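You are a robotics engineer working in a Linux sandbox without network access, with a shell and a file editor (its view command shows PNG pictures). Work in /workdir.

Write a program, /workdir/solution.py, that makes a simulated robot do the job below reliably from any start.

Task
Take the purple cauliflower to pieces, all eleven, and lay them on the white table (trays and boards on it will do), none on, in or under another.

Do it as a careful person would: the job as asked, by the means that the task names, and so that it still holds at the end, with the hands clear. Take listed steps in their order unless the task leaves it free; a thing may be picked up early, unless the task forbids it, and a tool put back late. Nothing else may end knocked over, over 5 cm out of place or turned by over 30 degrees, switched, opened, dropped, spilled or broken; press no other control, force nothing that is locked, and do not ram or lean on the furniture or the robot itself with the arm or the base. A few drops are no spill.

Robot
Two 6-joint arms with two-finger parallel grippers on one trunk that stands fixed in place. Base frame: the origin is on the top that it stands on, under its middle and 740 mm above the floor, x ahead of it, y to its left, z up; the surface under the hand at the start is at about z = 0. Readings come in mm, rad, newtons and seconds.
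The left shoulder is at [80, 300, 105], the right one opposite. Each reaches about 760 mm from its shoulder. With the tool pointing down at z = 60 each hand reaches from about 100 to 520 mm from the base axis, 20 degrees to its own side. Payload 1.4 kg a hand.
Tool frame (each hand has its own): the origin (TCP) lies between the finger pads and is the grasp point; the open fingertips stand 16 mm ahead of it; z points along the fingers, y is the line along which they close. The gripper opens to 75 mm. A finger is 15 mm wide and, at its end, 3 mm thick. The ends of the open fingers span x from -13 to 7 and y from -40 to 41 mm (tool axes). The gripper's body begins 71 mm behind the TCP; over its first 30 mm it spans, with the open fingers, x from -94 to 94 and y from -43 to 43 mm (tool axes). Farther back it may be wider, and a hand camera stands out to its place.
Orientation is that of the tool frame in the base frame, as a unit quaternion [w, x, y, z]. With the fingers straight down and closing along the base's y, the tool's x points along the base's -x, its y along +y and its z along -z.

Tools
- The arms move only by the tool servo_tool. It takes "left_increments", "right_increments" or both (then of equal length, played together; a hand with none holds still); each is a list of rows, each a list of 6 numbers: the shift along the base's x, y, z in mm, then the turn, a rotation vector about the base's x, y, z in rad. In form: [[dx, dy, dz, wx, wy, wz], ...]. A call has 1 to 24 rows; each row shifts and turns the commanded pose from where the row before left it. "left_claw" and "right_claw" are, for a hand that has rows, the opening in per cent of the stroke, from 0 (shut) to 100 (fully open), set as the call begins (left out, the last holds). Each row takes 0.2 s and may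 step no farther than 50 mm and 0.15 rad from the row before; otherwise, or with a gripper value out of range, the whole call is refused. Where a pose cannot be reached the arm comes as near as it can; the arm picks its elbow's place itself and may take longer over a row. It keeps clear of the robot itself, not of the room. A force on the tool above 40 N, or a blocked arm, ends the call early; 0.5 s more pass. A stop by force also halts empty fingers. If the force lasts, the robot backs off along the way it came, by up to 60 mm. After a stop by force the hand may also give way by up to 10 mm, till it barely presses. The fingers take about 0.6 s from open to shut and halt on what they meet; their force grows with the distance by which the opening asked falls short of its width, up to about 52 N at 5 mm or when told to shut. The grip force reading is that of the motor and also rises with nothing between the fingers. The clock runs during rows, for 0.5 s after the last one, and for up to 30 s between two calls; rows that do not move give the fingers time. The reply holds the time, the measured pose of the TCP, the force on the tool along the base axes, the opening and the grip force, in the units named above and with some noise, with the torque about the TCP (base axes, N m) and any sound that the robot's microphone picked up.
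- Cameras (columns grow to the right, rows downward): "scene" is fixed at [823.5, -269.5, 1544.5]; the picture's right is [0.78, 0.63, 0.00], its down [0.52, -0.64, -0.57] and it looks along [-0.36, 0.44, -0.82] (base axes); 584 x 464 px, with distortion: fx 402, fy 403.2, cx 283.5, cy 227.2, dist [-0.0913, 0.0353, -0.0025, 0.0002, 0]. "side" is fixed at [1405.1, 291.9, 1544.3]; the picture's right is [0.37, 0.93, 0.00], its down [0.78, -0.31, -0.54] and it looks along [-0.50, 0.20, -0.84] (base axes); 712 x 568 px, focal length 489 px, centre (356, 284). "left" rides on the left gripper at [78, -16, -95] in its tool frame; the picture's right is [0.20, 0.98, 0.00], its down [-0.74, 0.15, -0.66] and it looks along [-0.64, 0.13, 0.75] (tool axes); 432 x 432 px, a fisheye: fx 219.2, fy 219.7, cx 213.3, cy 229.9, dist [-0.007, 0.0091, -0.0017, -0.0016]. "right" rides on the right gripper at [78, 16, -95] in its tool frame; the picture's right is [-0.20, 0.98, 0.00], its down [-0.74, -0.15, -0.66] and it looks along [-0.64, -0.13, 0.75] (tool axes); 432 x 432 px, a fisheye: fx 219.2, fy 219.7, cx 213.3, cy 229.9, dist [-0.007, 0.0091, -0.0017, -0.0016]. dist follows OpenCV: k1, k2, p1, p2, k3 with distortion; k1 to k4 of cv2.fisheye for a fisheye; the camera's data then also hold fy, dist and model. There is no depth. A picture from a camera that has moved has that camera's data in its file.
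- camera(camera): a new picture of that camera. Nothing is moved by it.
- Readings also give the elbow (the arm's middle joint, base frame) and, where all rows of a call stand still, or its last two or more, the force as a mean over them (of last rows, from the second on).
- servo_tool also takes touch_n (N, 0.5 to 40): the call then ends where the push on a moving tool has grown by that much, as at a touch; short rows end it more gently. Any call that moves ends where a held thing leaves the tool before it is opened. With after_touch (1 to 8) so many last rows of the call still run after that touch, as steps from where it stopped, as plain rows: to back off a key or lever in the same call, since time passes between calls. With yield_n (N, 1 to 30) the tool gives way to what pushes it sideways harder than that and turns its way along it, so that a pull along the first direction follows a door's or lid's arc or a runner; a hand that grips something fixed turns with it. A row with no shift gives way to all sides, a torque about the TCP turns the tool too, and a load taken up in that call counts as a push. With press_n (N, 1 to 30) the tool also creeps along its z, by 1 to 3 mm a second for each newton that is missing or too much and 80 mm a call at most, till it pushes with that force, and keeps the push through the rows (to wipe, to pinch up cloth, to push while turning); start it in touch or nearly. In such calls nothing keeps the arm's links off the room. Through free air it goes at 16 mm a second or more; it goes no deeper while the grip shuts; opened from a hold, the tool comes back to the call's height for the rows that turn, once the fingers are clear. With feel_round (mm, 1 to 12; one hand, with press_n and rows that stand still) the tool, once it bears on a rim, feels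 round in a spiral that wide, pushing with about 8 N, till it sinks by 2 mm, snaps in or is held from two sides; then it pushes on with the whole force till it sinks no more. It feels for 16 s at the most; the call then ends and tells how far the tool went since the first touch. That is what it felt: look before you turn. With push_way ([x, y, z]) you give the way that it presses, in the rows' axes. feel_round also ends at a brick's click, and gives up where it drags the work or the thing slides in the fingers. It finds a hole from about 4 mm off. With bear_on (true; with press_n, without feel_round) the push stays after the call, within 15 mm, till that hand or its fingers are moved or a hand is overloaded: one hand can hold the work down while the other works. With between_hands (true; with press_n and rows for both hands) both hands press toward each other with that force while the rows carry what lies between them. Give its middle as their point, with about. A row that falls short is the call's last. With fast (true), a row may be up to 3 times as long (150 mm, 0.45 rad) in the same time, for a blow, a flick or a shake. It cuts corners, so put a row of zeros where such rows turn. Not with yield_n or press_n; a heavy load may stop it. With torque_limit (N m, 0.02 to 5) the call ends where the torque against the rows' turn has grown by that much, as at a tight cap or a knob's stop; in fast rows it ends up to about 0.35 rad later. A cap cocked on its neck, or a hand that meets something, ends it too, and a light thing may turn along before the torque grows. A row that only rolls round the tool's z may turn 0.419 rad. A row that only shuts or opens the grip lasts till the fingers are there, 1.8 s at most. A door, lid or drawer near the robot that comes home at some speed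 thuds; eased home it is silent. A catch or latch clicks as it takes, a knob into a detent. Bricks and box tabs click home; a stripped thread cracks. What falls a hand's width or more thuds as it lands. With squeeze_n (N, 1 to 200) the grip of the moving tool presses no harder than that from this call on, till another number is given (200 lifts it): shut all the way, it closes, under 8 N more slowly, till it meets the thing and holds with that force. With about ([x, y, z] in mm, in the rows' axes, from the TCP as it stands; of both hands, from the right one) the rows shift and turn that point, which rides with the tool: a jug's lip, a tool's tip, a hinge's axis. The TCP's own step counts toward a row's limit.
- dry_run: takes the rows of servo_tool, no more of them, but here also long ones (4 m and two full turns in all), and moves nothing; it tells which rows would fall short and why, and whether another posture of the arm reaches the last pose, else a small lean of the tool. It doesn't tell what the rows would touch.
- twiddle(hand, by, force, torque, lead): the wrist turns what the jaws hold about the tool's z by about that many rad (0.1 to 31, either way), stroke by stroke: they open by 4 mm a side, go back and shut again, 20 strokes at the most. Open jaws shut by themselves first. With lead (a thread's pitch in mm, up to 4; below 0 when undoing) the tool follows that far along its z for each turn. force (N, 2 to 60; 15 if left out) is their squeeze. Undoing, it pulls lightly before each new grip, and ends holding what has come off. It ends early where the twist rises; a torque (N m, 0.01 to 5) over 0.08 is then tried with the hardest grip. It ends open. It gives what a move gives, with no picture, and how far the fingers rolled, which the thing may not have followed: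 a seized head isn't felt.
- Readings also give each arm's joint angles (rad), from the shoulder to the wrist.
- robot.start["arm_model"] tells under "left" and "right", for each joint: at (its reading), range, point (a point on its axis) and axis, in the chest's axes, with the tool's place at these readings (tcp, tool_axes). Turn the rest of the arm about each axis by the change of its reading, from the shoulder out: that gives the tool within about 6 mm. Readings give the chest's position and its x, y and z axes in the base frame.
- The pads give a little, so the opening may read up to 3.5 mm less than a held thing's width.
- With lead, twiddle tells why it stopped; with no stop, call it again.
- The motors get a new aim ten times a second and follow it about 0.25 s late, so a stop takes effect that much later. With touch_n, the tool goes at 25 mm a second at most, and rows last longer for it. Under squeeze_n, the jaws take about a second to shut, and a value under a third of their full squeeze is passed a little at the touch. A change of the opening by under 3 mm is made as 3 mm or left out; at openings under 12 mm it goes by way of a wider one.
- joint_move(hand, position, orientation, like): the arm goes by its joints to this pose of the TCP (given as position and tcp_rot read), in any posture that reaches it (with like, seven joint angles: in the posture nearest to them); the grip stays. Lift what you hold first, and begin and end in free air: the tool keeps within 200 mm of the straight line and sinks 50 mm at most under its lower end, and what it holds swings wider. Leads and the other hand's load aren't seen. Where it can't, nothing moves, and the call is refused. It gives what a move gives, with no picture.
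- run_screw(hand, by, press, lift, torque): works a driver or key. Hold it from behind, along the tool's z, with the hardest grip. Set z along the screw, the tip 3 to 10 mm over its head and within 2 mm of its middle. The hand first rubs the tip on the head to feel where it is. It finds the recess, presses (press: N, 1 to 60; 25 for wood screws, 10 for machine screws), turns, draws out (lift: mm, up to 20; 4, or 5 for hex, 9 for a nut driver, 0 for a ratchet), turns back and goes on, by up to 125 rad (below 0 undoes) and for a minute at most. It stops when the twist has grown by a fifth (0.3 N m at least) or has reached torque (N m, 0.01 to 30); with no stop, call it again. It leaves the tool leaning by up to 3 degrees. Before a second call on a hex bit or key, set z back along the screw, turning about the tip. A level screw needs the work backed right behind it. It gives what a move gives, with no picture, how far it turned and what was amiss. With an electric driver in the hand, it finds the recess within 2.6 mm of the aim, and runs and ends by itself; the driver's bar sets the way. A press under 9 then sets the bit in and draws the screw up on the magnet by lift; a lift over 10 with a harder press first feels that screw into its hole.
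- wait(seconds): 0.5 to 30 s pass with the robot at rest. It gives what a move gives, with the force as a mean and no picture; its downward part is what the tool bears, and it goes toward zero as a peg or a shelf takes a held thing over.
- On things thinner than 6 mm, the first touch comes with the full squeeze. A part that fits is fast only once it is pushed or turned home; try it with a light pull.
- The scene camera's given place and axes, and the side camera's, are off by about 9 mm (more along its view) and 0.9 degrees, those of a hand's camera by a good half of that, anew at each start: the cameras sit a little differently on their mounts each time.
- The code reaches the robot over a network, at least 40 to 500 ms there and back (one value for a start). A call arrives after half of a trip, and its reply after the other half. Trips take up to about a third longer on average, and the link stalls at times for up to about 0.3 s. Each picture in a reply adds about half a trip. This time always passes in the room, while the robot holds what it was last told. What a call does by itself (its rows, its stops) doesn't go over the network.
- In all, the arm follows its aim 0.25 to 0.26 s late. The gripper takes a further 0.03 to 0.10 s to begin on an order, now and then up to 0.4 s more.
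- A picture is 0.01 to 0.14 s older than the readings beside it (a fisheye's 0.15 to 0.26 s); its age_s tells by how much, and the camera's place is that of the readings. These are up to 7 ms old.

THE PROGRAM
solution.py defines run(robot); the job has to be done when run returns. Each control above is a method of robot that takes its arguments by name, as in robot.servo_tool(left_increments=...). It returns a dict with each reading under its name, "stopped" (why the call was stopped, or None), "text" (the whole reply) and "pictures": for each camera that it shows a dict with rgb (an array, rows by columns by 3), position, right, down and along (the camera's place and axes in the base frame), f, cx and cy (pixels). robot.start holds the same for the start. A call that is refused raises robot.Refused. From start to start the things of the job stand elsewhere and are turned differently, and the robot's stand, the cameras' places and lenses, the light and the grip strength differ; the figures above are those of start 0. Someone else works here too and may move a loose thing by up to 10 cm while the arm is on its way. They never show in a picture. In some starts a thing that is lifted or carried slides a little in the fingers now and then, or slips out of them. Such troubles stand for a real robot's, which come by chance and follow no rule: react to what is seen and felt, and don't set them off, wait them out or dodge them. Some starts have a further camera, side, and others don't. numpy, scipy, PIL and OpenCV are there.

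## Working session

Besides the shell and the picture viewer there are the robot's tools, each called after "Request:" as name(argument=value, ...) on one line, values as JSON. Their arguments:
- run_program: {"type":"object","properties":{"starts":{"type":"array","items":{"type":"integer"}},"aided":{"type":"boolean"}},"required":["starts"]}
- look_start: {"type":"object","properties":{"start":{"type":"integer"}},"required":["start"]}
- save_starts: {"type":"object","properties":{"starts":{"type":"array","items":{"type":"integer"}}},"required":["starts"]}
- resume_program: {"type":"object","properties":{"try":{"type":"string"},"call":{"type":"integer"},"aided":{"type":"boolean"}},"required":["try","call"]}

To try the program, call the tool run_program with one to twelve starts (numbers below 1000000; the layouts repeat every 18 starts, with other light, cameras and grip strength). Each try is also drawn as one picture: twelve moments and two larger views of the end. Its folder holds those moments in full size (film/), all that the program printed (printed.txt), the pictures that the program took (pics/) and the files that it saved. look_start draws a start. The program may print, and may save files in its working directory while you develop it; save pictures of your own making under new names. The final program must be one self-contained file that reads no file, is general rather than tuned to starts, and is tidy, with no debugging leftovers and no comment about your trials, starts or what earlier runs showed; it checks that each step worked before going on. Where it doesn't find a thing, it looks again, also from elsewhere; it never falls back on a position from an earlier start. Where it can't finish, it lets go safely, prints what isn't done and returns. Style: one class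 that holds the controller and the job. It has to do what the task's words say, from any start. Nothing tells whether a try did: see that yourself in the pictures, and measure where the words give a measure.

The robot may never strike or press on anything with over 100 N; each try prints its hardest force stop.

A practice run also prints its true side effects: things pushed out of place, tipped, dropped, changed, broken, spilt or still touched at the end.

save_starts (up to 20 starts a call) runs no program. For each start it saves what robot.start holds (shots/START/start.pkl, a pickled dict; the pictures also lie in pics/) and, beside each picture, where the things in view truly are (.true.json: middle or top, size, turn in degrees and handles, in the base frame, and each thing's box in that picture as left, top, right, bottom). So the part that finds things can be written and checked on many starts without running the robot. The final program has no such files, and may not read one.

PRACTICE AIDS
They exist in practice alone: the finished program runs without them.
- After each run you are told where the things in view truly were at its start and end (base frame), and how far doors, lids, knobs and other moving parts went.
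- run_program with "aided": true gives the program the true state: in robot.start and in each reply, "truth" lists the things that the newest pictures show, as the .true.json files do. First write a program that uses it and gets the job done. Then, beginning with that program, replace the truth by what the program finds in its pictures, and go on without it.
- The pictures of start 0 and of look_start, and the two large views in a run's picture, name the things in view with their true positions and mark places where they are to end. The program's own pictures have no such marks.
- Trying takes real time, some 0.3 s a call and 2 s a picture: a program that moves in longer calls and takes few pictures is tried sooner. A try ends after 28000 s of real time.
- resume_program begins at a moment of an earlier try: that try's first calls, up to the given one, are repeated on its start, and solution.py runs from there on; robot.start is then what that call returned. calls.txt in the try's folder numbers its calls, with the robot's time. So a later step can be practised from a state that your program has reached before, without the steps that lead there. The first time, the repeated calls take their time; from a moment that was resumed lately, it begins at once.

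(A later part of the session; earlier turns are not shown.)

```bash
cd /workdir && sed -n 1,330p src/job.py
```

```text
    # -- finding things on the table

    def patches(self, hand):
        """The place and the size of each purple thing that a hand sees lying on the table, the largest first."""
        view, camera = self.picture(hand)
        eye, found = camera[:3, 3], []
        loads = [apply(self.tool(each), self.load[each]) for each in HANDS if len(self.load[each])]
        for blob in blobs(view, 25):
            spot = at_height(view, camera, blob.mean(0), 30)
            carried = any(norm(np.cross(points - eye, unit(spot - eye)), axis=1).min() < 35 for points in loads)
            if not carried and 40 < spot[0] < 760 and abs(spot[1]) < 440 and norm(spot - eye) < 3 * (eye[2] - 30):
                found.append((spot, len(blob) * (norm(spot - eye) / view.focal[0]) ** 2))
        return sorted(found, key=lambda item: -item[1])

    def look_down(self, hand, target):
        """Takes an empty hand over a point of the table, if it can get there. Returns the patches that it sees."""
        self.attempt(lambda: self.travel(hand, self.eye_pose(hand, np.array([*target, 0.0]), 330), **{hand + '_claw': 100}))
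        return self.patches(hand)

    def room_at(self, spots):
        """How far places on the table are from the nearest loose piece."""
        return cdist(np.atleast_2d(spots)[:, :2], self.laid + [[-999, 0]]).min(1)

    def room_by_head(self, spots):
        """How far places on the table are from the middle of the head, if that lies there."""
        middle = apply(self.head['left'], [20, -37, 0])[:2] if self.head and not self.carrier else [-999, 0]
        return norm(np.atleast_2d(spots)[:, :2] - middle, axis=1)

    def identify(self, hand, spot, side):
        """Looks closely at a purple thing. True if it is the head, whose pose is then noted."""
        self.travel(hand, self.eye_pose(hand, spot, 215, side))
        view, camera = self.picture(hand)
        near = [blob for blob in blobs(view, 150) if norm(at_height(view, camera, blob.mean(0), spot[2]) - spot) < 130]
        board = find_board(view, camera, spot) if near and 'D' in self.parts else None
        if board is not None:
            self.tray = board
            if (np.abs(apply(inv(board), at_height(view, camera, near[0].mean(0), 55))) - BOARD)[:2].max() > -30:
                board = None
        fits = {}
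        for parts in [self.parts] + [self.parts.replace(next_part(self.parts), '')] * (self.loose > 0 and len(self.parts) > 2):
            rests = [pose(BOARD * Z)] if board is not None else resting_poses(parts)
            fits[parts] = recognise(view, camera, near[0], parts, rests, board) if near else (None, None, 0.0)
            if board is None and fits[parts][2] < 0.7:
                fits[parts] = max(fits[parts], recognise_faces(view, camera, spot, parts), key=lambda fit: fit[2])
        parts, (T, B, score) = max(fits.items(), key=lambda fit: fit[1][2])
        if score < 0.5:
            return False
        self.note_parts(parts)
        self.head = dict.fromkeys(HANDS, camera @ T)
        if B is not None:
            self.board = dict.fromkeys(HANDS, camera @ B)
        self.calibrate(hand)
        return True

    def compare(self, hand):
        """Has the other hand look at the head that one hand has just seen."""
        other, earlier = OTHER[hand], self.sighting(hand)
        self.park(hand)
        spot = apply(self.head[other], [20, -30, 35])
        self.travel(other, self.eye_pose(other, spot, 215))
        if self.follow(other, (20, 0.12), count=True):
            self.calibrate(other, earlier)
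        self.tray = self.board.get(other, self.tray)

    def search(self):
        """Looks over the table, from more and more places, until the head is recognised; in the end also among the loose pieces."""
        places = ((300, 0), 0), ((450, 130), 0.7), ((450, -130), -0.7), ((230, 150), -0.7), ((230, -150), 0.7)
        for thorough, (target, side) in itertools.product((False, True), places):
            hand = HANDS[target[1] < 0]
            side += self.random.normal(0, 0.1 * self.failures[next_part(self.parts)])
            self.park(OTHER[hand])
            found = [spot for spot, size in self.look_down(hand, target) if thorough or size > 2600 or self.room_at(spot) > 60]
            for spot in (self.random.permutation(found) if thorough else found)[:2]:
                if norm(spot - self.arm[hand].points[0]) > 580:
                    self.park(hand)
                    hand = OTHER[hand]
                if self.attempt(self.identify, hand, spot, side) and self.head:
                    return None if self.pairs else self.compare(hand)
        raise Trouble('the head is not to be found')

    # -- taking hold

    def awkward(self, hand, head, grip, play=0.0):
        """How hard it is for an arm to come to a grip on a head that lies on the table, and to rock the tool there."""
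        T = head @ grip.pose
        poses = [back(T, 60), pose(45 * Z) @ T] + [T @ about(TIP, [tilt * grip.side, rock, 0])
                                                   for tilt in (0, -play) for rock in (-play, play)]
        angles, margin = posture(self.arm[hand], np.array(poses))
        points = apply(np.array(poses[:3]), hand_points(grip.gap, self.nominal[hand][:3, 3]))
        top = min(apply(head, SHAPE.bodies[name].points)[:, 2].min() for name in self.parts)
        fingers = np.arange(points.shape[1]) < len(finger_points(0))
        room = min(points[:, fingers, 2].min() - top + 14, points[:, ~fingers, 2].min() - top, elbow_room(points).min(),
                   elbow_room(forward(self.arm[hand], angles)[1][:, 2:]).min() - 30)
        return grip.fault + (max(0, 0.2 - margin.min()) / 0.06) ** 2 + (max(0, 14 - room) / 2) ** 2

    def choose(self, head, grips, play=0.0):
        """The cost, the hand and the grip that suit a lying head best."""
        return min(((self.awkward(hand, head, grip, play) + self.random.uniform(0, 0.1 + 0.5 * self.failures[grip.name]), hand, grip)
                    for hand in HANDS for grip in grips), key=lambda choice: choice[0])

    def approach(self, hand, grip, short=10):
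        """Brings open fingers to just short of a grip on the head, looking on the way."""
        expected, parts = self.head[hand] @ grip.pose, self.parts
        self.travel(hand, self.nearest(hand, back(expected, (70 if self.carrier else 50) + short)), **{hand + '_claw': grip.gap / 0.75})
        face = grip.name == CORE
        if not self.follow(hand, (14, 0.1), face, count=True):
            raise Trouble('the head is not where it was')
        surprise = np.array(apart(expected, self.head[hand] @ grip.pose))
        if self.parts != parts or (surprise > [55, 0.35]).any():
            raise Trouble('the head is not as it was')
        self.calibrate(hand)
        for distance in (25 + short, short):
            self.glide(hand, self.head[hand] @ pose(-distance * grip.way) @ grip.pose)
            self.follow(hand, (4, 0.04), face)
        self.settle(hand, self.head[hand] @ pose(-short * grip.way) @ grip.pose, 1.2)

    def brace(self, hands):
        """Notes how hands that have the head stand before they are loaded."""
        self.stance = {hand: SimpleNamespace(tool=self.tool(hand), head=self.head[hand], sag=self.sag(hand)) for hand in hands}

    def exert(self, worker, force, point, tools=None, rest=2):
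        """Has a hand exert a force at a point, both in the head's frame, and the other one, if it holds, bear it."""
        paths = {}
        for hand, stance in self.stance.items():
            poses = tools if tools and hand == worker else [stance.tool]
            push = stance.head[:3, :3] @ force * (1 if hand == worker else -1)
            aims = [self.loaded(hand, T, push, apply(inv(T) @ stance.head, point), stance.sag) for T in poses]
            paths[hand] = [between(self.aim[hand], aims[0], 0.5)] + aims
        return self.play(paths, rest)

    def work_in(self, hand, grip, force, rock=0.0, tilt=0.0):
        """Pushes the finger that stands in a seam deeper, rocking it in the seam's plane and tilted against the floret."""
        stance, tip = self.stance[hand], TIP + grip.side * Y * (self.gap(hand) / 2 + 1.5)
        point = apply(inv(self.head[hand]) @ self.tool(hand), tip)
        axes = (stance.head @ grip.pose)[:3, :3] @ rot(tilt * grip.side * X)
        turns = [axes @ rot(rock * share * Y) for share in [0] + [1, 0, -1, 0] * 2 * (rock > 0)]
        way = grip.pose[:3, 2] if self.carrier else unit(grip.pose[:3, 2] * [0.4, 0.8, 1])
        self.exert(hand, force * way, point, [pose(apply(stance.head, point) - R @ tip, R) for R in turns])

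    def touch(self, hand, grip):
        """Shuts a hand lightly on the head."""
        self.approach(hand, grip, 24 if grip.name == CORE else 10)
        self.brace([hand] + [self.carrier] * bool(self.carrier))
        self.glide(hand, self.head[hand] @ grip.pose, 4)
        if not grip.push:
            return self.pinch(hand, grip)
        if self.carrier:
            self.work_in(hand, grip, 5)
        else:
            for _ in range(4):
                before = self.tool(hand)
                self.line(hand, back(self.aim[hand], -3.5), 4)
                if (inv(before) @ self.tool(hand))[2, 3] < 1.5:
                    break
        self.shut(hand)

    def shut(self, hand):
        """Shuts the fingers lightly on what is between them."""
        self.jaws(hand, 0, 8, squeeze_n=7)
        if self.gap(hand) < 12:
            raise Trouble('the fingers met nothing')

    def pinch(self, hand, grip):
        """Shuts the fingers on a part, and shifts them on a floret until their opening tells that they have it, and it alone."""
        goal, inward = grip.pose, 2.5 * grip.way + 2 * np.cross(grip.way, Z)
        for _ in range(4):
            self.settle(hand, self.head[hand] @ goal, 1.5)
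            self.shut(hand)
            excess = self.gap(hand) - GRIPS[grip.name][-1] - 5.5 if grip.name in FLORETS else 0
            if (excess if self.loose else abs(excess)) < 3.5 + self.failures[grip.name] / 2:
                return
            self.jaws(hand, grip.gap, 5)
            goal = pose(-np.sign(excess) * inward) @ goal
        raise Trouble('the fingers do not get a good hold on the floret')

    def pry(self, hand, grip):
        """Wedges the finger that stands in a seam deeper and deeper, until a floret comes loose.

        Returns how far that has pushed the head along."""
        self.work_in(hand, grip, grip.push, rock=0.16)
        start, slid = inv(self.tool(hand)) @ self.head[hand], 0 * Z
        for force, tilt in ((12, 0.05), (12, 0.1), (13, 0.15), (14, 0.2), (16, 0.2), (18, 0.25), (20, 0.25))[:4 if self.carrier else 7]:
            if self.loose or self.gap(hand) < 12 or norm(slid) > 55:
                break
            if force > 14:
                self.work_in(hand, grip, 3, tilt=tilt)
                self.jaws(hand, self.gap(hand) + 8, 4)
            self.jaws(hand, 0, 5 if force > 14 else 1, squeeze_n=7)
            self.work_in(hand, grip, force, rock=0.18, tilt=tilt)
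            slid = (apply(self.tool(hand) @ start, grip.tip) - apply(self.head[hand], grip.tip + 7 * Y)) * [1, 1, 0]
        self.exert(hand, 0 * Z, grip.tip, [self.head[hand] @ inv(self.stance[hand].head) @ self.tool(hand)])
        return slid

    def take(self, hand, grip):
        """Shuts a hand firmly on a floret or on the core."""
        self.touch(hand, grip)
        if grip.name == 'B' and self.carrier:
            self.pry(hand, grip)
        elif grip.push:
            if grip.push > 5:
                self.work_in(hand, grip, grip.push, rock=0.14)
            self.jaws(hand, 0, 4, squeeze_n=17)
            self.work_in(hand, grip, 0)
        else:
            self.jaws(hand, 0, 4, squeeze_n=17)
        self.jaws(hand, 0, 6, squeeze_n=min(31, BRUISE - abs(grip.pose[2, 1]) * PULL / 2) if grip.name in FLORETS else CLAMP)
        pulling = self.held == CORE and not self.loose
        if self.gap(hand) < (GRIPS[grip.name][-1] - self.failures[grip.name] if pulling else 12):
            raise Trouble('the grip is too shallow')

    def let_go(self, hand):
        """Opens a hand and draws it back, rocking it at first so that a finger in a seam drags nothing along."""
        self.jaws(hand, self.gap(hand) + 14, 4)
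        self.load[hand] = np.empty((0, 3))
        self.play({hand: [back(self.aim[hand], 1.5 * i) @ about(TIP, 0.13 * np.sin(i * np.pi / 2) * Y) for i in range(1, 13)]})
        self.line(hand, back(self.aim[hand], 40), 12)

    def points_on(self, hand, name):
        """Points on a part of the head, in a tool's frame."""
        return apply(inv(self.tool(hand)) @ self.head[hand], SHAPE.bodies[CORE if name == STEM else name].points)

    def raise_up(self, hand, name):
        """Lifts what a hand has taken of the lying head. True if the whole head came along, False if one floret did."""
        lying, board, parts, points = dict(self.head), self.board, self.parts, self.points_on(hand, name)
        self.carry(hand, name)
        self.line(hand, pose(45 * Z) @ self.aim[hand], 7)
        rise = self.head[hand][2, 3] - lying[hand][2, 3]
        if self.gap(hand) > 10:
            seen = self.follow(hand, (8, 0.1), guesses=[lying[hand]])
            came = apply(self.head[hand], root_of(name))[2] - apply(lying[hand], root_of(name))[2] > rise / 2
            if name == STEM or (came if seen else not self.loose):
                return True
        self.carry(None)
        self.head, self.board = lying, board
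        if self.gap(hand) <= 10:
            raise Trouble('the fingers slid off')
        self.note_parts(parts.replace(name, ''))
        self.load[hand] = points
        return False

    # -- the first floret, which is pried off as the head lies

    def turn_head(self):
        """Drags the head round to where an arm can pry at it better."""
        grips, choices = grips_on('D', self.parts, (0, -0.2, 0.2, -0.4, 0.4, -0.6, 0.6, -0.8, 0.8)), []
        middle = apply(self.head['left'], [20, -37, 0])
        centre = self.tray[:3, 3] if self.board else middle
        shift = (centre + np.clip([300, 0, 0] - centre, -28, 28) - middle) * [1, 1, 0]
        for angle in np.radians([*range(-120, 0, 20), *range(20, 121, 20)]):
            motions = [pose(share * shift) @ about(middle, share * angle * Z) for share in np.linspace(0, 1, 11)]
            after = min(self.choose(motions[-1] @ self.head['left'], grips[:6], 0.2)[0], 30)
            for hand, grip in itertools.product(HANDS, grips):
                during = max(self.awkward(hand, M @ self.head[hand], grip) for M in motions[::5]) - 0.7 * grip.fault
                choices.append((during + after + abs(angle), hand, grip, motions))
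        _, hand, grip, motions = min(choices, key=lambda choice: choice[0])
        self.park(OTHER[hand])
        self.touch(hand, grip)
        self.work_in(hand, grip, 5, rock=0.1)
        self.work_in(hand, grip, 2)
        self.play({hand: [M @ self.aim[hand] for M in motions]}, 2)
        self.let_go(hand)
        self.head = dict.fromkeys(HANDS, motions[-1] @ self.head[hand])
        if not self.follow(hand, (12, 0.15)):
            raise Trouble('the head is not where it should be')

    def pry_off(self):
        """Wedges a finger in beside the topmost floret until that comes loose, and lays it down."""
        cost, hand, grip = self.choose(self.head['left'], grips_on('D', self.parts)[:6], 0.2)
        if cost > 3 + 2 * self.failures['D']:
            self.failures['D'] += 1
            return self.turn_head()
        self.park(OTHER[hand])
        self.touch(hand, grip)
        self.head = dict.fromkeys(HANDS, pose(self.pry(hand, grip)) @ self.head[hand])
        self.jaws(hand, 0, 6, squeeze_n=12)
        if not self.raise_up(hand, 'D'):
            return self.lay(hand)
        self.loose = 0
        self.line(hand, pose(-45 * Z) @ self.aim[hand], 7, touch_n=8)
        self.carry(None)
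        raise Trouble('the topmost floret is still fast')

    # -- the other florets, which one hand pulls off while the other holds the core

    def present(self, grips, pull=0 * Z, upright=False, again=True):
        """Takes the head to where the free hand can best take one of some grips and pull there. Returns that grip."""
        carrier, free = self.carrier, OTHER[self.carrier]
        self.head[free] = self.head[carrier]
        hold, faults = inv(self.head[carrier]) @ self.tool(carrier), []
        holding = apply(hold, hand_points(self.gap(carrier) + 8, self.nominal[carrier][:3, 3]))
        for grip in grips:
            coming = hand_points(grip.gap, self.nominal[free][:3, 3])
            room = min(cdist(apply(back(grip.pose, way), coming), holding).min() for way in (-grip.push, 15, 40))
            faults.append(grip.fault + (max(0, 16 - room) / 4) ** 2 + self.random.uniform(0, self.failures[grip.name]))
        up = (5 if self.loose or upright else 1) * Z if self.held == CORE else 25 * self.head[carrier][2, :3]
        T, pick, _ = stage([self.arm[carrier], self.arm[free]], hold, np.array([grip.pose for grip in grips]), np.array(faults),
                           root_of(grips[0].name), pull, up, self.random, self.angles(carrier))
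        goal = self.nearest(carrier, T @ hold)
        if self.clearance(carrier, posture(self.arm[carrier], goal)[0], self.others(carrier)) < 15:
            self.park(free)
        self.travel(carrier, goal)
        self.line(carrier, shifted(self.aim[carrier], self.tool(carrier), goal), 8)
        if self.held != CORE:
            if not self.follow(carrier, (8, 0.15)):
                self.follow(carrier, (8, 0.15), guesses=self.swung(carrier, 0.25 * Y, 0.5 * Y, 0.8 * Y))
            if again and apart(self.head[carrier], T)[1] > 0.15:
                return self.present(grips, pull, upright, False)
        self.head[free] = self.head[carrier]
        return grips[pick]

    def pick_up(self, name):
        """Lifts the head by the floret that is next, or else by its stem."""
        cost, hand, grip = self.choose(self.head['left'], grips_on(name, self.parts) + stem_grips(self.parts))
        if cost > 40:
            raise Trouble('the head is out of reach')
        self.park(OTHER[hand])
        self.take(hand, grip)
        if not self.raise_up(hand, grip.name):
            self.lay(hand)

    def swung(self, hand, *turns):
        """The poses that the head has, as a hand sees it, if it has turned either way in the fingers that carry it."""
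        grip = self.head[hand] @ inv(self.head[self.carrier]) @ self.tool(self.carrier)
        return [grip @ about(TIP, way * turn) @ inv(grip) @ self.head[hand] for turn in turns for way in (-1, 1)]

    def see_face(self, hand):
        """Looks at the cut face from a hand that is at the core. False if it is not seen."""
        return (self.follow(hand, (5, 0.12), face=True)
                or self.follow(hand, (5, 0.12), face=True, guesses=self.swung(hand, 0.3 * X, 0.25 * Y, 0.5 * Y)))
```

```bash
cd /workdir && sed -n 330,610p src/job.py
```

```text
                or self.follow(hand, (5, 0.12), face=True, guesses=self.swung(hand, 0.3 * X, 0.25 * Y, 0.5 * Y)))

    def holds_well(self, hand, leeway=1.0):
        """Whether a hand is seen and felt to have the core as it should."""
        seen = self.see_face(hand)
        off = inv(self.hold.pose) @ inv(self.head[hand]) @ self.tool(hand)
        off = np.r_[self.gap(hand) - 36.8, apply(off, TIP) - TIP, rotvec(off)]
        return seen and (np.abs(off) < leeway * np.array([2.2, 4.5, 9, 4, 0.16, 0.18, 0.14])).all()

    def secure(self, hand):
        """Renews the hold on the core until it is sound; the other hand has the head meanwhile."""
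        for _ in range(2):
            if self.loose or self.gap(OTHER[hand]) < 12:
                break
            self.hold = core_grip(hand, self.parts)
            self.jaws(hand, 50, 4)
            for leeway in (0.33, 0.17):
                before = self.head[hand]
                if not self.see_face(hand) or apart(before, self.head[hand])[1] > leeway:
                    raise Trouble('the head swings in the fingers')
                self.settle(hand, self.head[hand] @ self.hold.pose, 1.5)
            self.jaws(hand, 0, 7, squeeze_n=10)
            if self.gap(hand) > 43:
                break
            self.jaws(hand, 0, 5, squeeze_n=CLAMP)
            if self.holds_well(hand):
                break
        if not 30 < self.gap(hand) < 43:
            raise Trouble('the hold on the core is not sound')
        self.carry(hand, CORE)

    def hand_over(self):
        """Has the free hand take the core, and the other one let go."""
        giver, hand = self.carrier, OTHER[self.carrier]
        self.hold, self.fumbles = core_grip(hand, self.parts), self.fumbles + 1
        self.take(hand, self.present([self.hold]))
        if not self.holds_well(hand):
            self.secure(hand)
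        self.fumbles = 0
        if self.loose and self.held in FLORETS:
            name = self.held
            self.carry(hand, CORE)
            return self.pull_off(giver, name)
        self.carry(hand, CORE)
        self.let_go(giver)

    def pull(self, worker, name):
        """Pulls the hands apart along the head's z, harder and harder. True if a floret has come away."""
        self.brace(HANDS)
        root, grip = root_of(name), inv(self.head[worker]) @ self.tool(worker)
        roots = {hand: apply(inv(stance.tool) @ stance.head, root) for hand, stance in self.stance.items()}
        out = unit((root - HEART) * [1, 1, 0])

        def parted():
            return norm(apply(inv(self.head[worker]) @ self.tool(worker) @ inv(grip), root) - root)

        def wiggle(force, angle, rest):
            turns = [self.stance[worker].head @ about(root, angle * way) @ grip for way in (Z, -Z, X, -X, Y, -Y, 0 * Z)]
            return self.exert(worker, force, root, turns, rest)

        loose = 0
        for force, aside in [(force, 0) for force in (8, 14, 17, 19, 21, 23, 25, PULL)] + [(PULL - 2, way) for way in (0.3, -0.3)]:
            for hand, stance in self.stance.items():
                given = pose(apply(self.tool(hand), roots[hand]) - apply(stance.head, root))
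                stance.tool, stance.head = given @ stance.tool, given @ stance.head
            way = Z + VEER.get(name, 0) + aside * out
            free = wiggle(force * way, 0.05, 0) if self.balked and force > 10 else self.exert(worker, force * way, root)
            for light in (10, 14) if self.loose > loose else ():
                free = free and (parted() > 40 or wiggle(light * (Z + 0.3 * out), 0.15, 2))
            loose = self.loose
            if not free:
                self.play({worker: [self.aim[worker]]}, 3)
            if not free or parted() > 40 or min(map(self.gap, HANDS)) < 8:
                break
        self.balked = not (free or self.balked) and min(map(self.gap, HANDS)) > 8
        if parted() > (40 if self.loose else 110):
            return True
        if free:
            self.exert(worker, 0 * Z, root)
        return False

    def pull_off(self, worker, name):
        """Pulls off the floret that a hand has taken, and lays it down."""
        holder = OTHER[worker]
        points, head = self.points_on(worker, name), inv(self.tool(worker)) @ self.head[worker]
        parted = self.pull(worker, name)
        if self.gap(worker) < 8:
            raise Trouble('the floret slipped out of the fingers')
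        if self.gap(holder) < 15:
            self.head = dict.fromkeys(HANDS, self.tool(worker) @ head)
            self.carry(worker, name)
            if not self.loose or (not self.doubt and self.follow(worker, (8, 0.1))):
                raise Trouble('the core slipped out of the fingers')
            self.carry(None)
            self.head = {}
        elif not parted:
            raise Trouble('the floret does not come off')
        self.note_parts(self.parts.replace(name, ''))
        self.load[worker] = points
        self.carry(self.carrier, self.held)
        self.doubt |= self.loose > 0 or self.parts == CORE
        self.lay(worker)

    def inspect(self):
        """Has the free hand look which florets the held head still has."""
        free = OTHER[self.carrier]
        self.holds_well(self.carrier)
        lookout = self.present(lookouts(self.nominal[free]))
        self.travel(free, self.nearest(free, self.head[free] @ lookout.pose), **{free + '_claw': 100})
        self.follow(free, (14, 0.1), count=True)
        self.doubt = False

    def pick_off(self, name):
        """Takes a floret off the head that is held by its core. A hold that is not sound is renewed first."""
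        holder, worker, grips = self.carrier, OTHER[self.carrier], grips_on(name, self.parts)
        sound = self.holds_well(holder, 2.6 if name in 'JE' else 1.8) and self.failures[name] % 3 < 2
        sound &= 'J' in self.parts or self.hold.depth == core_grip(holder, self.parts).depth
        heavy = not sound and not self.loose and name in 'JH'  # hung from these, it swings unless it is upright
        pull = PULL * (Z + (VEER[name] if name == 'E' else 0))
        self.take(worker, self.present(grips, 0 * Z if heavy else pull, heavy))
        if not sound and not self.loose:
            self.carry(worker, name)
            self.secure(holder)
            if heavy and not self.loose:
                self.let_go(worker)
                self.take(worker, self.present(grips, pull))
        self.pull_off(worker, name)

    # -- laying down

    def free_place(self, hand, whole):
        """A pose of the tool in which what it holds rests on the table or the board, apart from all else."""
        arm, others, points = self.arm[hand], self.others(hand), self.load[hand]
        spots = self.random.uniform([150, -260], [590, 260], (2500, 2))
        edge = (np.abs(apply(inv(self.tray), np.c_[spots, np.zeros(len(spots))])) - BOARD)[:, :2].max(1)
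        out = unit(np.c_[spots - arm.points[0][:2], np.zeros(len(spots))])
        lean = self.random.uniform(0.1, 0.6, (len(spots), 1))
        R = frame(np.sin(lean) * out - np.cos(lean) * Z, np.cross(out, Z) * self.random.choice([-1, 1], (len(spots), 1)))
        T = pose(np.c_[spots - (R @ points.mean(0))[:, :2], BOARD[2] * (edge < 0) - (points @ R[:, 2].T).min(0)], R)
        angles, margin = posture(arm, T)
        room = self.room_at(spots) - 25 * (np.ptp(points, axis=0).max() > 75) - 20 * whole
        wish, weight = ([340, 0], 4) if whole else ([450, 1.2 * arm.points[0][1]], 1)
        room = np.minimum(room, self.room_by_head(spots) - 70)
        cost = ((np.maximum(0, 110 - room) / 15) ** 2 + (np.maximum(0, 45 - np.abs(edge)) / 20) ** 2 + (edge < 0)
                + (np.maximum(0, 0.25 - np.minimum(margin, posture(arm, pose(70 * Z) @ T)[1])) / 0.05) ** 2
                + room.clip(0, 200) / 100 + weight * norm(spots - wish, axis=1) / 200
                + 0.2 * np.abs(angles - self.angles(hand))[:, 5] - lean[:, 0])
        for i in np.argsort(cost)[:400]:
            if min(self.clearance(hand, posture(arm, P)[0], others, floor=-99) for P in (T[i], pose(70 * Z) @ T[i])) > 25:
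                return T[i]
        raise Trouble('no free place on the table')

    def lay(self, hand, whole=False):
        """Lays what a hand holds, a piece or the whole head, on a free place."""
        for _ in range(3):
            place = self.free_place(hand, whole)
            lookout = self.nearest(hand, place @ pose([-78, 0, -130]))  # from where the load does not hide the place
            if not self.attempt(self.travel, hand, lookout):
                self.travel(hand, pose(70 * Z) @ place)
            strays = [spot[:2] for spot, _ in self.patches(hand) if self.room_at(spot) > 45 and self.room_by_head(spot) > 90]
            self.laid += strays
            if cdist(strays + [[-999, 0]], [apply(place, self.load[hand].mean(0))[:2]]).min() > 75:
                break
        self.travel(hand, pose(70 * Z) @ place)
        if self.gap(hand) < 8:
            raise Trouble('the piece fell out of the fingers')
        self.put(hand, place)

    def put(self, hand, place):
        """Lowers a hand until what it holds touches down at about a pose, lets go and draws back."""
        self.glide(hand, pose(25 * Z) @ place)
        for _ in range(2):
            if self.tool(hand)[2, 3] > place[2, 3] + 6:
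                self.line(hand, shifted(self.aim[hand], self.tool(hand), pose(-6 * Z) @ place), 5, touch_n=6)
        self.laid.append(apply(self.tool(hand), self.load[hand].mean(0))[:2])
        self.jaws(hand, self.gap(hand) + 30, 4)
        self.load[hand] = np.empty((0, 3))
        self.line(hand, pose(30 * Z) @ back(self.aim[hand], 45), 15)

    # -- the job

    def recover(self):
        """After a step that failed, finds out what the hands still have and frees the empty ones."""
        self.doubt = True
        if self.carrier and self.gap(self.carrier) < 8:
            self.carry(None)
        for hand in HANDS:
            if hand != self.carrier and (self.gap(hand) < 8 or not len(self.load[hand])) and self.gap(hand) < 73:
                self.let_go(hand)
                self.park(hand)
        if not self.carrier:
            self.head = {}

    def unload(self):
        """Has the hand that carries the head, or what is left of it, take it for a piece to lay down."""
        hand, points = self.carrier, self.load[self.carrier]
        self.park(OTHER[hand])
        self.carry(None)
        self.head, self.load[hand] = {}, points

    def set_down(self):
        """Lays a head that does not hang in the hand as is thought on the middle of the table, to take it anew."""
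        hand, self.fumbles = self.carrier, 0
        self.unload()
        self.lay(hand, whole=True)
        self.laid.pop()

    def step(self, name):
        """Does what is next on the way to having a part lie loose on the table."""
        laden = [hand for hand in HANDS if hand != self.carrier and len(self.load[hand])]
        if laden:
            self.lay(laden[0])
        elif self.held == CORE and self.doubt:
            self.inspect()
        elif name == CORE:
            self.unload()
        elif not self.head:
            self.search()
        elif self.held == CORE:
            self.pick_off(name)
        elif self.carrier and self.fumbles > 2:
            self.set_down()
        elif self.carrier:
            self.hand_over()
        elif name == 'D':
            self.pry_off()
        else:
            self.pick_up(name)

    @staticmethod
    def attempt(action, *arguments):
        """Does something. False if it ran into trouble."""
        try:
            action(*arguments)
            return True
        except (Trouble, ValueError) as trouble:  # a fit to a picture that shows nothing raises the latter
            print('Trouble:', trouble)
            return False

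    def survey(self):
        """Looks over the table, from more and more places, and tells if fewer florets are seen lying apart than there should be."""
        spots = []
        for x, y in (260, -150), (480, -150), (480, 150), (260, 150), (180, 20), (580, -20), (380, -290), (380, 290):
            hand = HANDS[y < 0]
            self.park(OTHER[hand])
            for spot, _ in self.look_down(hand, (x, y)):
                if all(norm(spot - other) > 40 for other in spots):
                    spots.append(spot)
            if len(spots) >= len(FLORETS):
                return
        print(f'Not sure: only {len(spots)} of the {len(FLORETS)} florets are seen lying apart on the table.')

    def check_cameras(self):
        """Has each hand look at its fingers over the table, from more and more places, until it knows how its camera sits."""
        for hand in HANDS:
            for x, share in ((450, 0.75), (330, 0.75), (520, 0.5), (400, 0.4), (280, 0.5), (480, 0.9)):
                if len(self.mounts[hand]) < 3:
                    self.look_down(hand, (x, share * self.arm[hand].points[0][1]))

    def work(self):
        """Takes the florets off one by one, then lays the core down. One that fails again and again ends the job."""
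        self.check_cameras()
        while self.failures[CORE] < TRIES:
            name = next_part(self.parts)
            name = name if self.failures[name] < TRIES else CORE
            if name == CORE and not any(map(len, self.load.values())):
                break
            if not self.attempt(self.step, name):
                self.failures[name] += 1
                self.attempt(self.recover)
        for hand in HANDS:
            if len(self.load[hand]):
                print('Not done: no free place was reached for a piece.')
                height = apply(self.tool(hand), self.load[hand])[:, 2].min()
                self.attempt(self.put, hand, pose(-height * Z) @ self.tool(hand))
        if self.parts == CORE:
            self.attempt(self.survey)
        else:
            print(f'Not done: {len(self.parts) - 1} florets are still on the core.')
        for hand in HANDS:
            self.attempt(self.park, hand)
```

```bash
cd /workdir && cat src/ctl.py
```

```text
# ---------------------------------------------------------------- the controller and the job

TRIES = 15  # for each part


class Trouble(Exception):
    """A step did not work."""


class Cook:
    """Drives both arms and does the job."""

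    def __init__(self, robot):
        self.robot = robot
        self.now = dict(robot.start)
        self.random = np.random.default_rng(0)
        chest = pose(self.now['chest position'], np.array(self.now['chest axes']).T)
        self.ideal = {hand: make_arm(self.now['arm_model'][hand], chest) for hand in HANDS}  # the arms as they are read
        self.arm = dict(self.ideal)  # and as they are thought to be
        self.pairs, self.levels = [], []
        self.told = {hand: self.reading(hand) for hand in HANDS}  # the commanded poses
        self.aim = dict(self.told)  # and where they truly lie
        self.nominal = {hand: inv(self.reading(hand)) @ make_view(self.now['pictures'][hand]).pose for hand in HANDS}
        self.mount = dict(self.nominal)
        self.mounts = {hand: [] for hand in HANDS}
        for hand in HANDS:
            self.check_mount(hand, make_view(self.now['pictures'][hand]))
        self.parts = FLORETS + CORE
        self.head = {}  # the head's pose as each hand has seen it
        self.board = {}  # and that of the board's top
        self.tray = pose([0, 9999, 0])  # the board's top, as last seen
        self.laid = []  # places of loose pieces on the table
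        self.carrier = None  # the hand that carries the head
        self.held = None  # and the part by which it does so
        self.stance = {}
        self.failures = dict.fromkeys(self.parts + STEM, 0)
        self.load = {hand: np.empty((0, 3)) for hand in HANDS}  # points on what a hand carries, in its frame
        self.hold = None  # the grip in which the core was last taken
        self.fumbles = 0  # how often in a row the core was reached for in vain
        self.balked = False  # whether an arm was blocked in the last steady pull, so that the next one should rock
        self.doubt = False  # whether the head may have other florets than is thought
        self.loose = 0  # how many florets were heard to come loose and are not yet taken away

    # -- readings

    def reading(self, hand):
        w, x, y, z = self.now[hand + '_tcp_rot']
        return pose(self.now[hand + '_position'], Rotation.from_quat([x, y, z, w]).as_matrix())

    def correction(self, hand, angles):
        """The motion that takes the tool from where it is read to where it is thought to be."""
        return forward(self.arm[hand], angles)[0] @ inv(forward(self.ideal[hand], angles)[0])

    def tool(self, hand):
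        return self.correction(hand, self.angles(hand)) @ self.reading(hand)

    def angles(self, hand):
        return np.array(self.now[hand + '_joint angles'])[JOINTS]

    def gap(self, hand):
        return self.now[hand + '_finger_gap']

    def call(self, control, **arguments):
        try:
            reply = getattr(self.robot, control)(**arguments)
        except self.robot.Refused as refusal:
            raise Trouble(f'a call was refused: {refusal}') from refusal
        before = self.tool(self.carrier or HANDS[0])
        self.now.update(reply)
        if self.carrier:
            old = self.head[self.carrier]
            new = self.tool(self.carrier) @ inv(before) @ old
            self.head = {hand: shifted(new, old, T) for hand, T in self.head.items()}
        self.loose = max(0, self.loose + reply['text'].count('pop') - reply['text'].count('snap'))
        self.doubt |= 'thud' in reply['text']
        return reply

    # -- moving

    def as_read(self, hand, path):
        """The poses that an arm has to be told for its tool to go along a path, as far as its joints allow."""
        arm, angles, told = self.arm[hand], self.angles(hand), []
        for T in path:
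            found = inverse(arm, T, angles, -0.5)
            angles = angles if found is None else found.clip(*arm.limits)
            if found is None or (angles != found).any():
                T = forward(arm, angles)[0]
            told.append(inv(self.correction(hand, angles)) @ T)
        return told, T

    def stand(self, hand):
        """Notes that a hand is told to be where it is."""
        self.told[hand], self.aim[hand] = self.reading(hand), self.tool(hand)

    def play(self, paths, rest=0, **options):
        """Takes hands through lists of poses, together. False if the move was stopped."""
        length, told, ends = max(map(len, paths.values())) + rest, {}, {}
        for hand, path in paths.items():
            told[hand], ends[hand] = self.as_read(hand, path)
            told[hand] = [self.told[hand]] + told[hand] + told[hand][-1:] * (length - len(path))
        rows = {hand: [] for hand in paths}
        for i in range(length):
            count = int(max(max(np.array(apart(*path[i:i + 2])) / [48, 0.145]) for path in told.values())) + 1
            for hand, path in told.items():
                A, B = path[i:i + 2]
                row = np.r_[B[:3, 3] - A[:3, 3], rotvec(B[:3, :3] @ A[:3, :3].T)] / count
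                rows[hand] += [(row * (np.abs(row).max() > 0.002)).tolist()] * count
        for first in range(0, max(map(len, rows.values())), 24):
            chunk = {hand + '_increments': rows[hand][first:first + 24] for hand in paths}
            if self.call('servo_tool', **chunk, **options)['stopped']:
                for hand in paths:
                    self.stand(hand)
                return False
        for hand in paths:
            self.told[hand], self.aim[hand] = told[hand][-1], ends[hand]
        return True

    def line(self, hand, goal, step=20, rest=1, **options):
        distance, angle = apart(self.aim[hand], goal)
        count = int(max(distance / step, angle / 0.12)) + 1
        return self.play({hand: [between(self.aim[hand], goal, (i + 1) / count) for i in range(count)]}, rest, **options)

    def glide(self, hand, goal, step=8, **options):
        """Takes the tool straight to a goal, each joint's aim leading by as much as friction holds that joint back."""
        arm, start, lead = self.arm[hand], self.tool(hand), self.sag(hand).clip(-self.most_sag(hand), self.most_sag(hand))
        count, way, path = int(max(np.array(apart(start, goal)) / [step, 0.1])) + 1, [self.angles(hand)], []
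        for share in np.linspace(0, 1, count + 1):
            way.append(inverse(arm, between(start, goal, share), way[-1], -0.3))
            if way[-1] is None:
                raise Trouble('a pose is out of reach')
        for angles, change in zip(way[1:], np.gradient(way[1:], axis=0)):
            push = FRICTION * np.clip(count * change / 0.003, -1, 1)
            lead = np.where(lead * push >= push ** 2, lead, push)
            path.append(forward(arm, angles + lead)[0])
        return self.play({hand: path}, 2, **options)

    def settle(self, hand, goal, within_mm):
        for leeway in (1, 1, 1.8):
            if (np.array(apart(self.tool(hand), goal)) > leeway * np.array([within_mm, 0.02])).any():
                self.glide(hand, goal)

    def sag(self, hand):
        """How far each joint is from its aim."""
        aim, now = (inverse(self.arm[hand], T, self.angles(hand), -0.3) for T in (self.aim[hand], self.tool(hand)))
        return np.zeros(6) if aim is None or now is None else aim - now

    def most_sag(self, hand):
        """How far friction and weight can keep a joint from its aim. More than that, and the arm leans on something."""
        return 0.12 if len(self.load[hand]) else 0.06

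    def loaded(self, hand, goal, force, point, sag):
        """The aim at which the tool, held back at a goal, pushes with a force at one of its points."""
        angles = inverse(self.arm[hand], goal, self.angles(hand), -0.3)
        if angles is None:
            raise Trouble('a pose is out of reach')
        T, points, axes = forward(self.arm[hand], angles)
        return forward(self.arm[hand], angles + sag + np.cross(axes, apply(T, point) - points) @ force / STIFFNESS)[0]

    def jaws(self, hand, gap, rows=4, **options):
        return self.play({hand: [self.aim[hand]] * rows}, **{hand + '_claw': float(np.clip(gap / 0.75, 0, 100))}, **options)

    def body(self, hand, angles, gap=75):
        """Points on a hand, and the middle line of its arm."""
        T, joints, _ = forward(self.arm[hand], angles)
        links = np.vstack([np.linspace(a, b, 6) for a, b in zip(joints[1:], joints[2:])])
        return apply(T, np.vstack([hand_points(gap, self.nominal[hand][:3, 3]), self.load[hand]])), links

    def clearance(self, hand, angles, others, gap=75, floor=None):
        """The least room between an arm in a posture and the table, the robot itself and the head."""
        points, links = self.body(hand, angles, gap)
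        shoulder = self.arm[hand].points[0]
        if floor is None:
            floor = 55 if self.head else 110
        room = [points[:, 2].min() - floor, links[6:, 2].min() - 58, norm((links[-7] - shoulder)[:2]) - 90,
                elbow_room(points), elbow_room(links) - 35,
                norm(points - np.c_[np.tile(shoulder[:2], (len(points), 1)), points[:, 2].clip(0, 130)], axis=1).min() - 75,
                cdist(points, links[:8]).min() - 50, cdist(points, others[0]).min() - 35, cdist(links, others[1]).min() - 100,
                cdist(points, others[1]).min() - 60, cdist(links, others[0]).min() - 60]
        if self.head and self.carrier != hand:
            local = apply(inv(self.head[hand]), points)
            near = local[norm(local - HEART, axis=1) < 130]
            room += [distance_to(SHAPE.bodies[name], near).min(initial=99) - 10 for name in self.parts]
        return min(room)

    def others(self, hand):
        other = OTHER[hand]
        return self.body(other, self.angles(other), self.gap(other))

    def solve(self, hand, goal):
        """Joint angles for a pose of the tool; None if it is out of reach."""
        arm = self.arm[hand]
        for seed in (self.angles(hand), arm.home, arm.home + 1.6 * np.eye(6)[5], arm.home - 1.6 * np.eye(6)[5]):
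            angles = inverse(arm, goal, seed)
            if angles is not None:
                return angles
        return None

    def nearest(self, hand, goal):
        """A pose of the tool within reach that is near to a given one."""
        arm = self.arm[hand]
        if self.solve(hand, goal) is None and posture(arm, goal)[1] > -0.4:
            return forward(arm, posture(arm, goal)[0].clip(arm.limits[0] + 0.06, arm.limits[1] - 0.06))[0]
        return goal

    def travel(self, hand, goal, **options):
        """Takes a hand to a pose through free air, by its joints."""
        arm, others = self.arm[hand], self.others(hand)

        def check_aim():
            if np.abs(self.sag(hand)).max() > self.most_sag(hand):
                self.stand(hand)  # the robot has dropped some of what it was told

        check_aim()
        first = inverse(arm, self.aim[hand], self.angles(hand))
        first, last = self.angles(hand) if first is None else first, self.solve(hand, goal)
        if last is None:
            raise Trouble('a pose is out of reach')

        def steps(way, size):
            return np.vstack([np.linspace(a, b, int(np.abs(b - a).max() / size) + 2)[1:] for a, b in zip(way, way[1:])])

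        def room(angles):
            return self.clearance(hand, angles, others)

        def limited(angles):
            return np.clip(angles, arm.limits[0] + 0.03, arm.limits[1] - 0.03)

        def escape(angles):
            way = [angles]
            while len(way) < 9 and room(way[-1]) < 20:
                way.append(max(limited(way[-1] + 0.06 * unit(self.random.normal(size=(24, 6)))), key=room))
            return way

        for wanted in (15, 8, 0, -8):
            leaving, coming = escape(first), escape(last)[::-1]
            least = min(wanted, room(leaving[-1]) - 2, room(coming[0]) - 2)
            for attempt in range(200):
                vias = np.linspace(leaving[-1], coming[0], 3 + attempt % 2)[1:-1]
                vias += self.random.normal(0, min(0.1 + attempt / 100, 0.7), vias.shape) * (attempt > 0)
                way = steps([leaving[-1], *limited(vias), coming[0]], 0.075)
                if all(room(angles) > least for angles in self.random.permutation(way)):
                    way = [*leaving[1:], *way, *coming[1:]][:-1]
                    if not self.play({hand: [forward(arm, angles)[0] for angles in way] + [goal]}, 2, **options):
                        raise Trouble('the arm was stopped on its way')
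                    check_aim()
                    if (np.array(apart(self.tool(hand), goal)) > [60, 0.35]).any():
                        raise Trouble('the arm did not arrive')
                    return
        raise Trouble('no free way')

    def park(self, hand):
        """Takes a hand up to its own side."""
        base = self.arm[hand].points[0]
        goal = pose([base[0] + 330, 1.05 * base[1], 250], frame([0.7, 0, -0.7], Y))
        if apart(self.aim[hand], goal)[0] > 1:
            self.travel(hand, goal, **{hand + '_claw': 100})

    def carry(self, hand, part=None):
        """Notes which hand now has the head, if any, and by which part."""
        if self.carrier:
            self.load[self.carrier] = np.empty((0, 3))
        self.carrier, self.held, self.board = hand, part, {}
        if hand:
            points = np.vstack([SHAPE.bodies[name].points for name in self.parts])
            self.load[hand] = apply(inv(self.tool(hand)) @ self.head[hand], convex(points).points)

    def note_parts(self, parts):
        """Notes which parts the head still has."""
        self.loose = max(0, self.loose + min(0, len(parts) - len(self.parts)))
        self.parts = parts

    # -- seeing

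    def check_mount(self, hand, view):
        """Notes how a hand's camera sits on it, going by the open fingers in its picture."""
        if self.gap(hand) > 70 and len(self.mounts[hand]) < 5:
            mount = true_mount(view, self.nominal[hand], self.gap(hand))
            if mount is not None:
                self.mounts[hand].append(mount)
                self.mount[hand] = min(self.mounts[hand][::-1], key=lambda a: sum(apart(a, b)[0] for b in self.mounts[hand]))

    def picture(self, hand):
        """A new picture from a hand, and the pose of its camera."""
        picture = self.call('camera', camera=hand)['pictures'][hand]
        view = make_view(picture, np.split(apply(inv(self.mount[hand]), finger_points(self.gap(hand))), 2))
        self.check_mount(hand, view)
        return view, self.correction(hand, self.angles(hand)) @ view.pose @ inv(self.nominal[hand]) @ self.mount[hand]

    def sighting(self, hand):
        """Where the head is from a hand, and how that arm stands."""
        angles = self.angles(hand)
        return SimpleNamespace(hand=hand, angles=angles, head=inv(forward(self.arm[hand], angles)[0]) @ self.head[hand])

    def calibrate(self, hand, earlier=None):
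        """Refines the arms' models by the head as a hand has just seen it, and as it was seen or is held by the other."""
        if self.carrier or earlier:
            self.pairs.append((self.sighting(hand), earlier or self.sighting(self.carrier)))
        if self.board:
            self.levels.append(self.sighting(hand))
        for each, errors in joint_errors(self.ideal, self.pairs, self.levels).items():
            before, angles = self.tool(each), inverse(self.arm[each], self.aim[each], self.angles(each), -0.5)
            self.arm[each] = SimpleNamespace(**{**vars(self.ideal[each]), 'home': self.ideal[each].home - errors})
            self.aim[each] = self.correction(each, self.angles(each) if angles is None else angles) @ self.told[each]
            for poses in (self.head, self.board):
                if each in poses:
                    poses[each] = self.tool(each) @ inv(before) @ poses[each]
        self.share(hand)

    def share(self, hand):
        """Has both hands go by what one has seen of a head that lies on the table."""
        if not self.carrier:
            self.head = dict.fromkeys(HANDS, self.head[hand])
            self.board = dict.fromkeys(self.board, self.board.get(hand))

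    def eye_pose(self, hand, target, distance, side=0.0):
        """A free pose from which a hand's camera looks down at a point."""
        others, choices = self.others(hand), []
        toward = unit((target - self.arm[hand].points[0]) * [1, 1, 0])
        for farther, swing, lean in itertools.product((0, 35, 70, 105), (0, 0.5, -0.5, 1, -1), (0.44, 0.18, 0.7, 0.95)):
            ahead = rot((side + swing) * Z) @ toward
            along = np.sin(lean) * ahead - np.cos(lean) * Z
            goal = pose(target - (distance + farther) * along, frame(along, ahead) @ rot(-0.3 * X)) @ inv(self.nominal[hand])
            angles = inverse(self.arm[hand], goal, self.arm[hand].home)
            if angles is not None:
                choices.append((self.clearance(hand, angles, others), goal))
                if choices[-1][0] > 15:
                    return goal
        if not choices or max(room for room, _ in choices) < 5:
            raise Trouble('no place to look from')
        return max(choices, key=lambda choice: choice[0])[1]

    def follow(self, hand, slack, face=False, count=False, guesses=()):
        """Looks at the head where it is expected and notes where it is, and on request which florets it has.

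        It goes by a cut face if told to or if that is what shows, else by the dome. False if it is not seen there."""
        view, camera = self.picture(hand)
        head, board, parts = self.head[hand], self.board.get(hand), self.parts
        starts = [inv(camera) @ H for H in (head, *guesses)]
        if face or faces_shown(inv(starts[0])[:3, 3]).max() > 0.55:
            T, score = max((track_face(view, T, parts, slack) for T in starts), key=lambda fit: fit[1])
            B = None
        else:
            if board is not None:
                P = inv(head) @ board
                board = inv(camera) @ head @ pose(P[:3, 3] * [1, 1, 0], rot(np.arctan2(P[1, 0], P[0, 0]) * Z))
            if count:
                moved = [] if self.carrier else [aligned(view, starts[0], parts)]
                T, B, score, parts = recount(view, starts + moved, board, parts, self.loose, slack)
                if parts == CORE and self.held == CORE:
                    self.note_parts(parts)
                    return True
            else:
                T, B, score = max((track(view, T, board, parts, slack) for T in starts), key=lambda fit: fit[2])
        borne_out = face and guesses and (np.array(apart(starts[0], T)) < [6, 0.12]).all()  # no other guess fits as well
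        seen = score > (0.3 if borne_out else 0.42)
        if seen:
            self.head[hand] = camera @ T
            self.note_parts(parts)
            if B is not None:
                self.board[hand] = camera @ B
            self.share(hand)
        return seen
```

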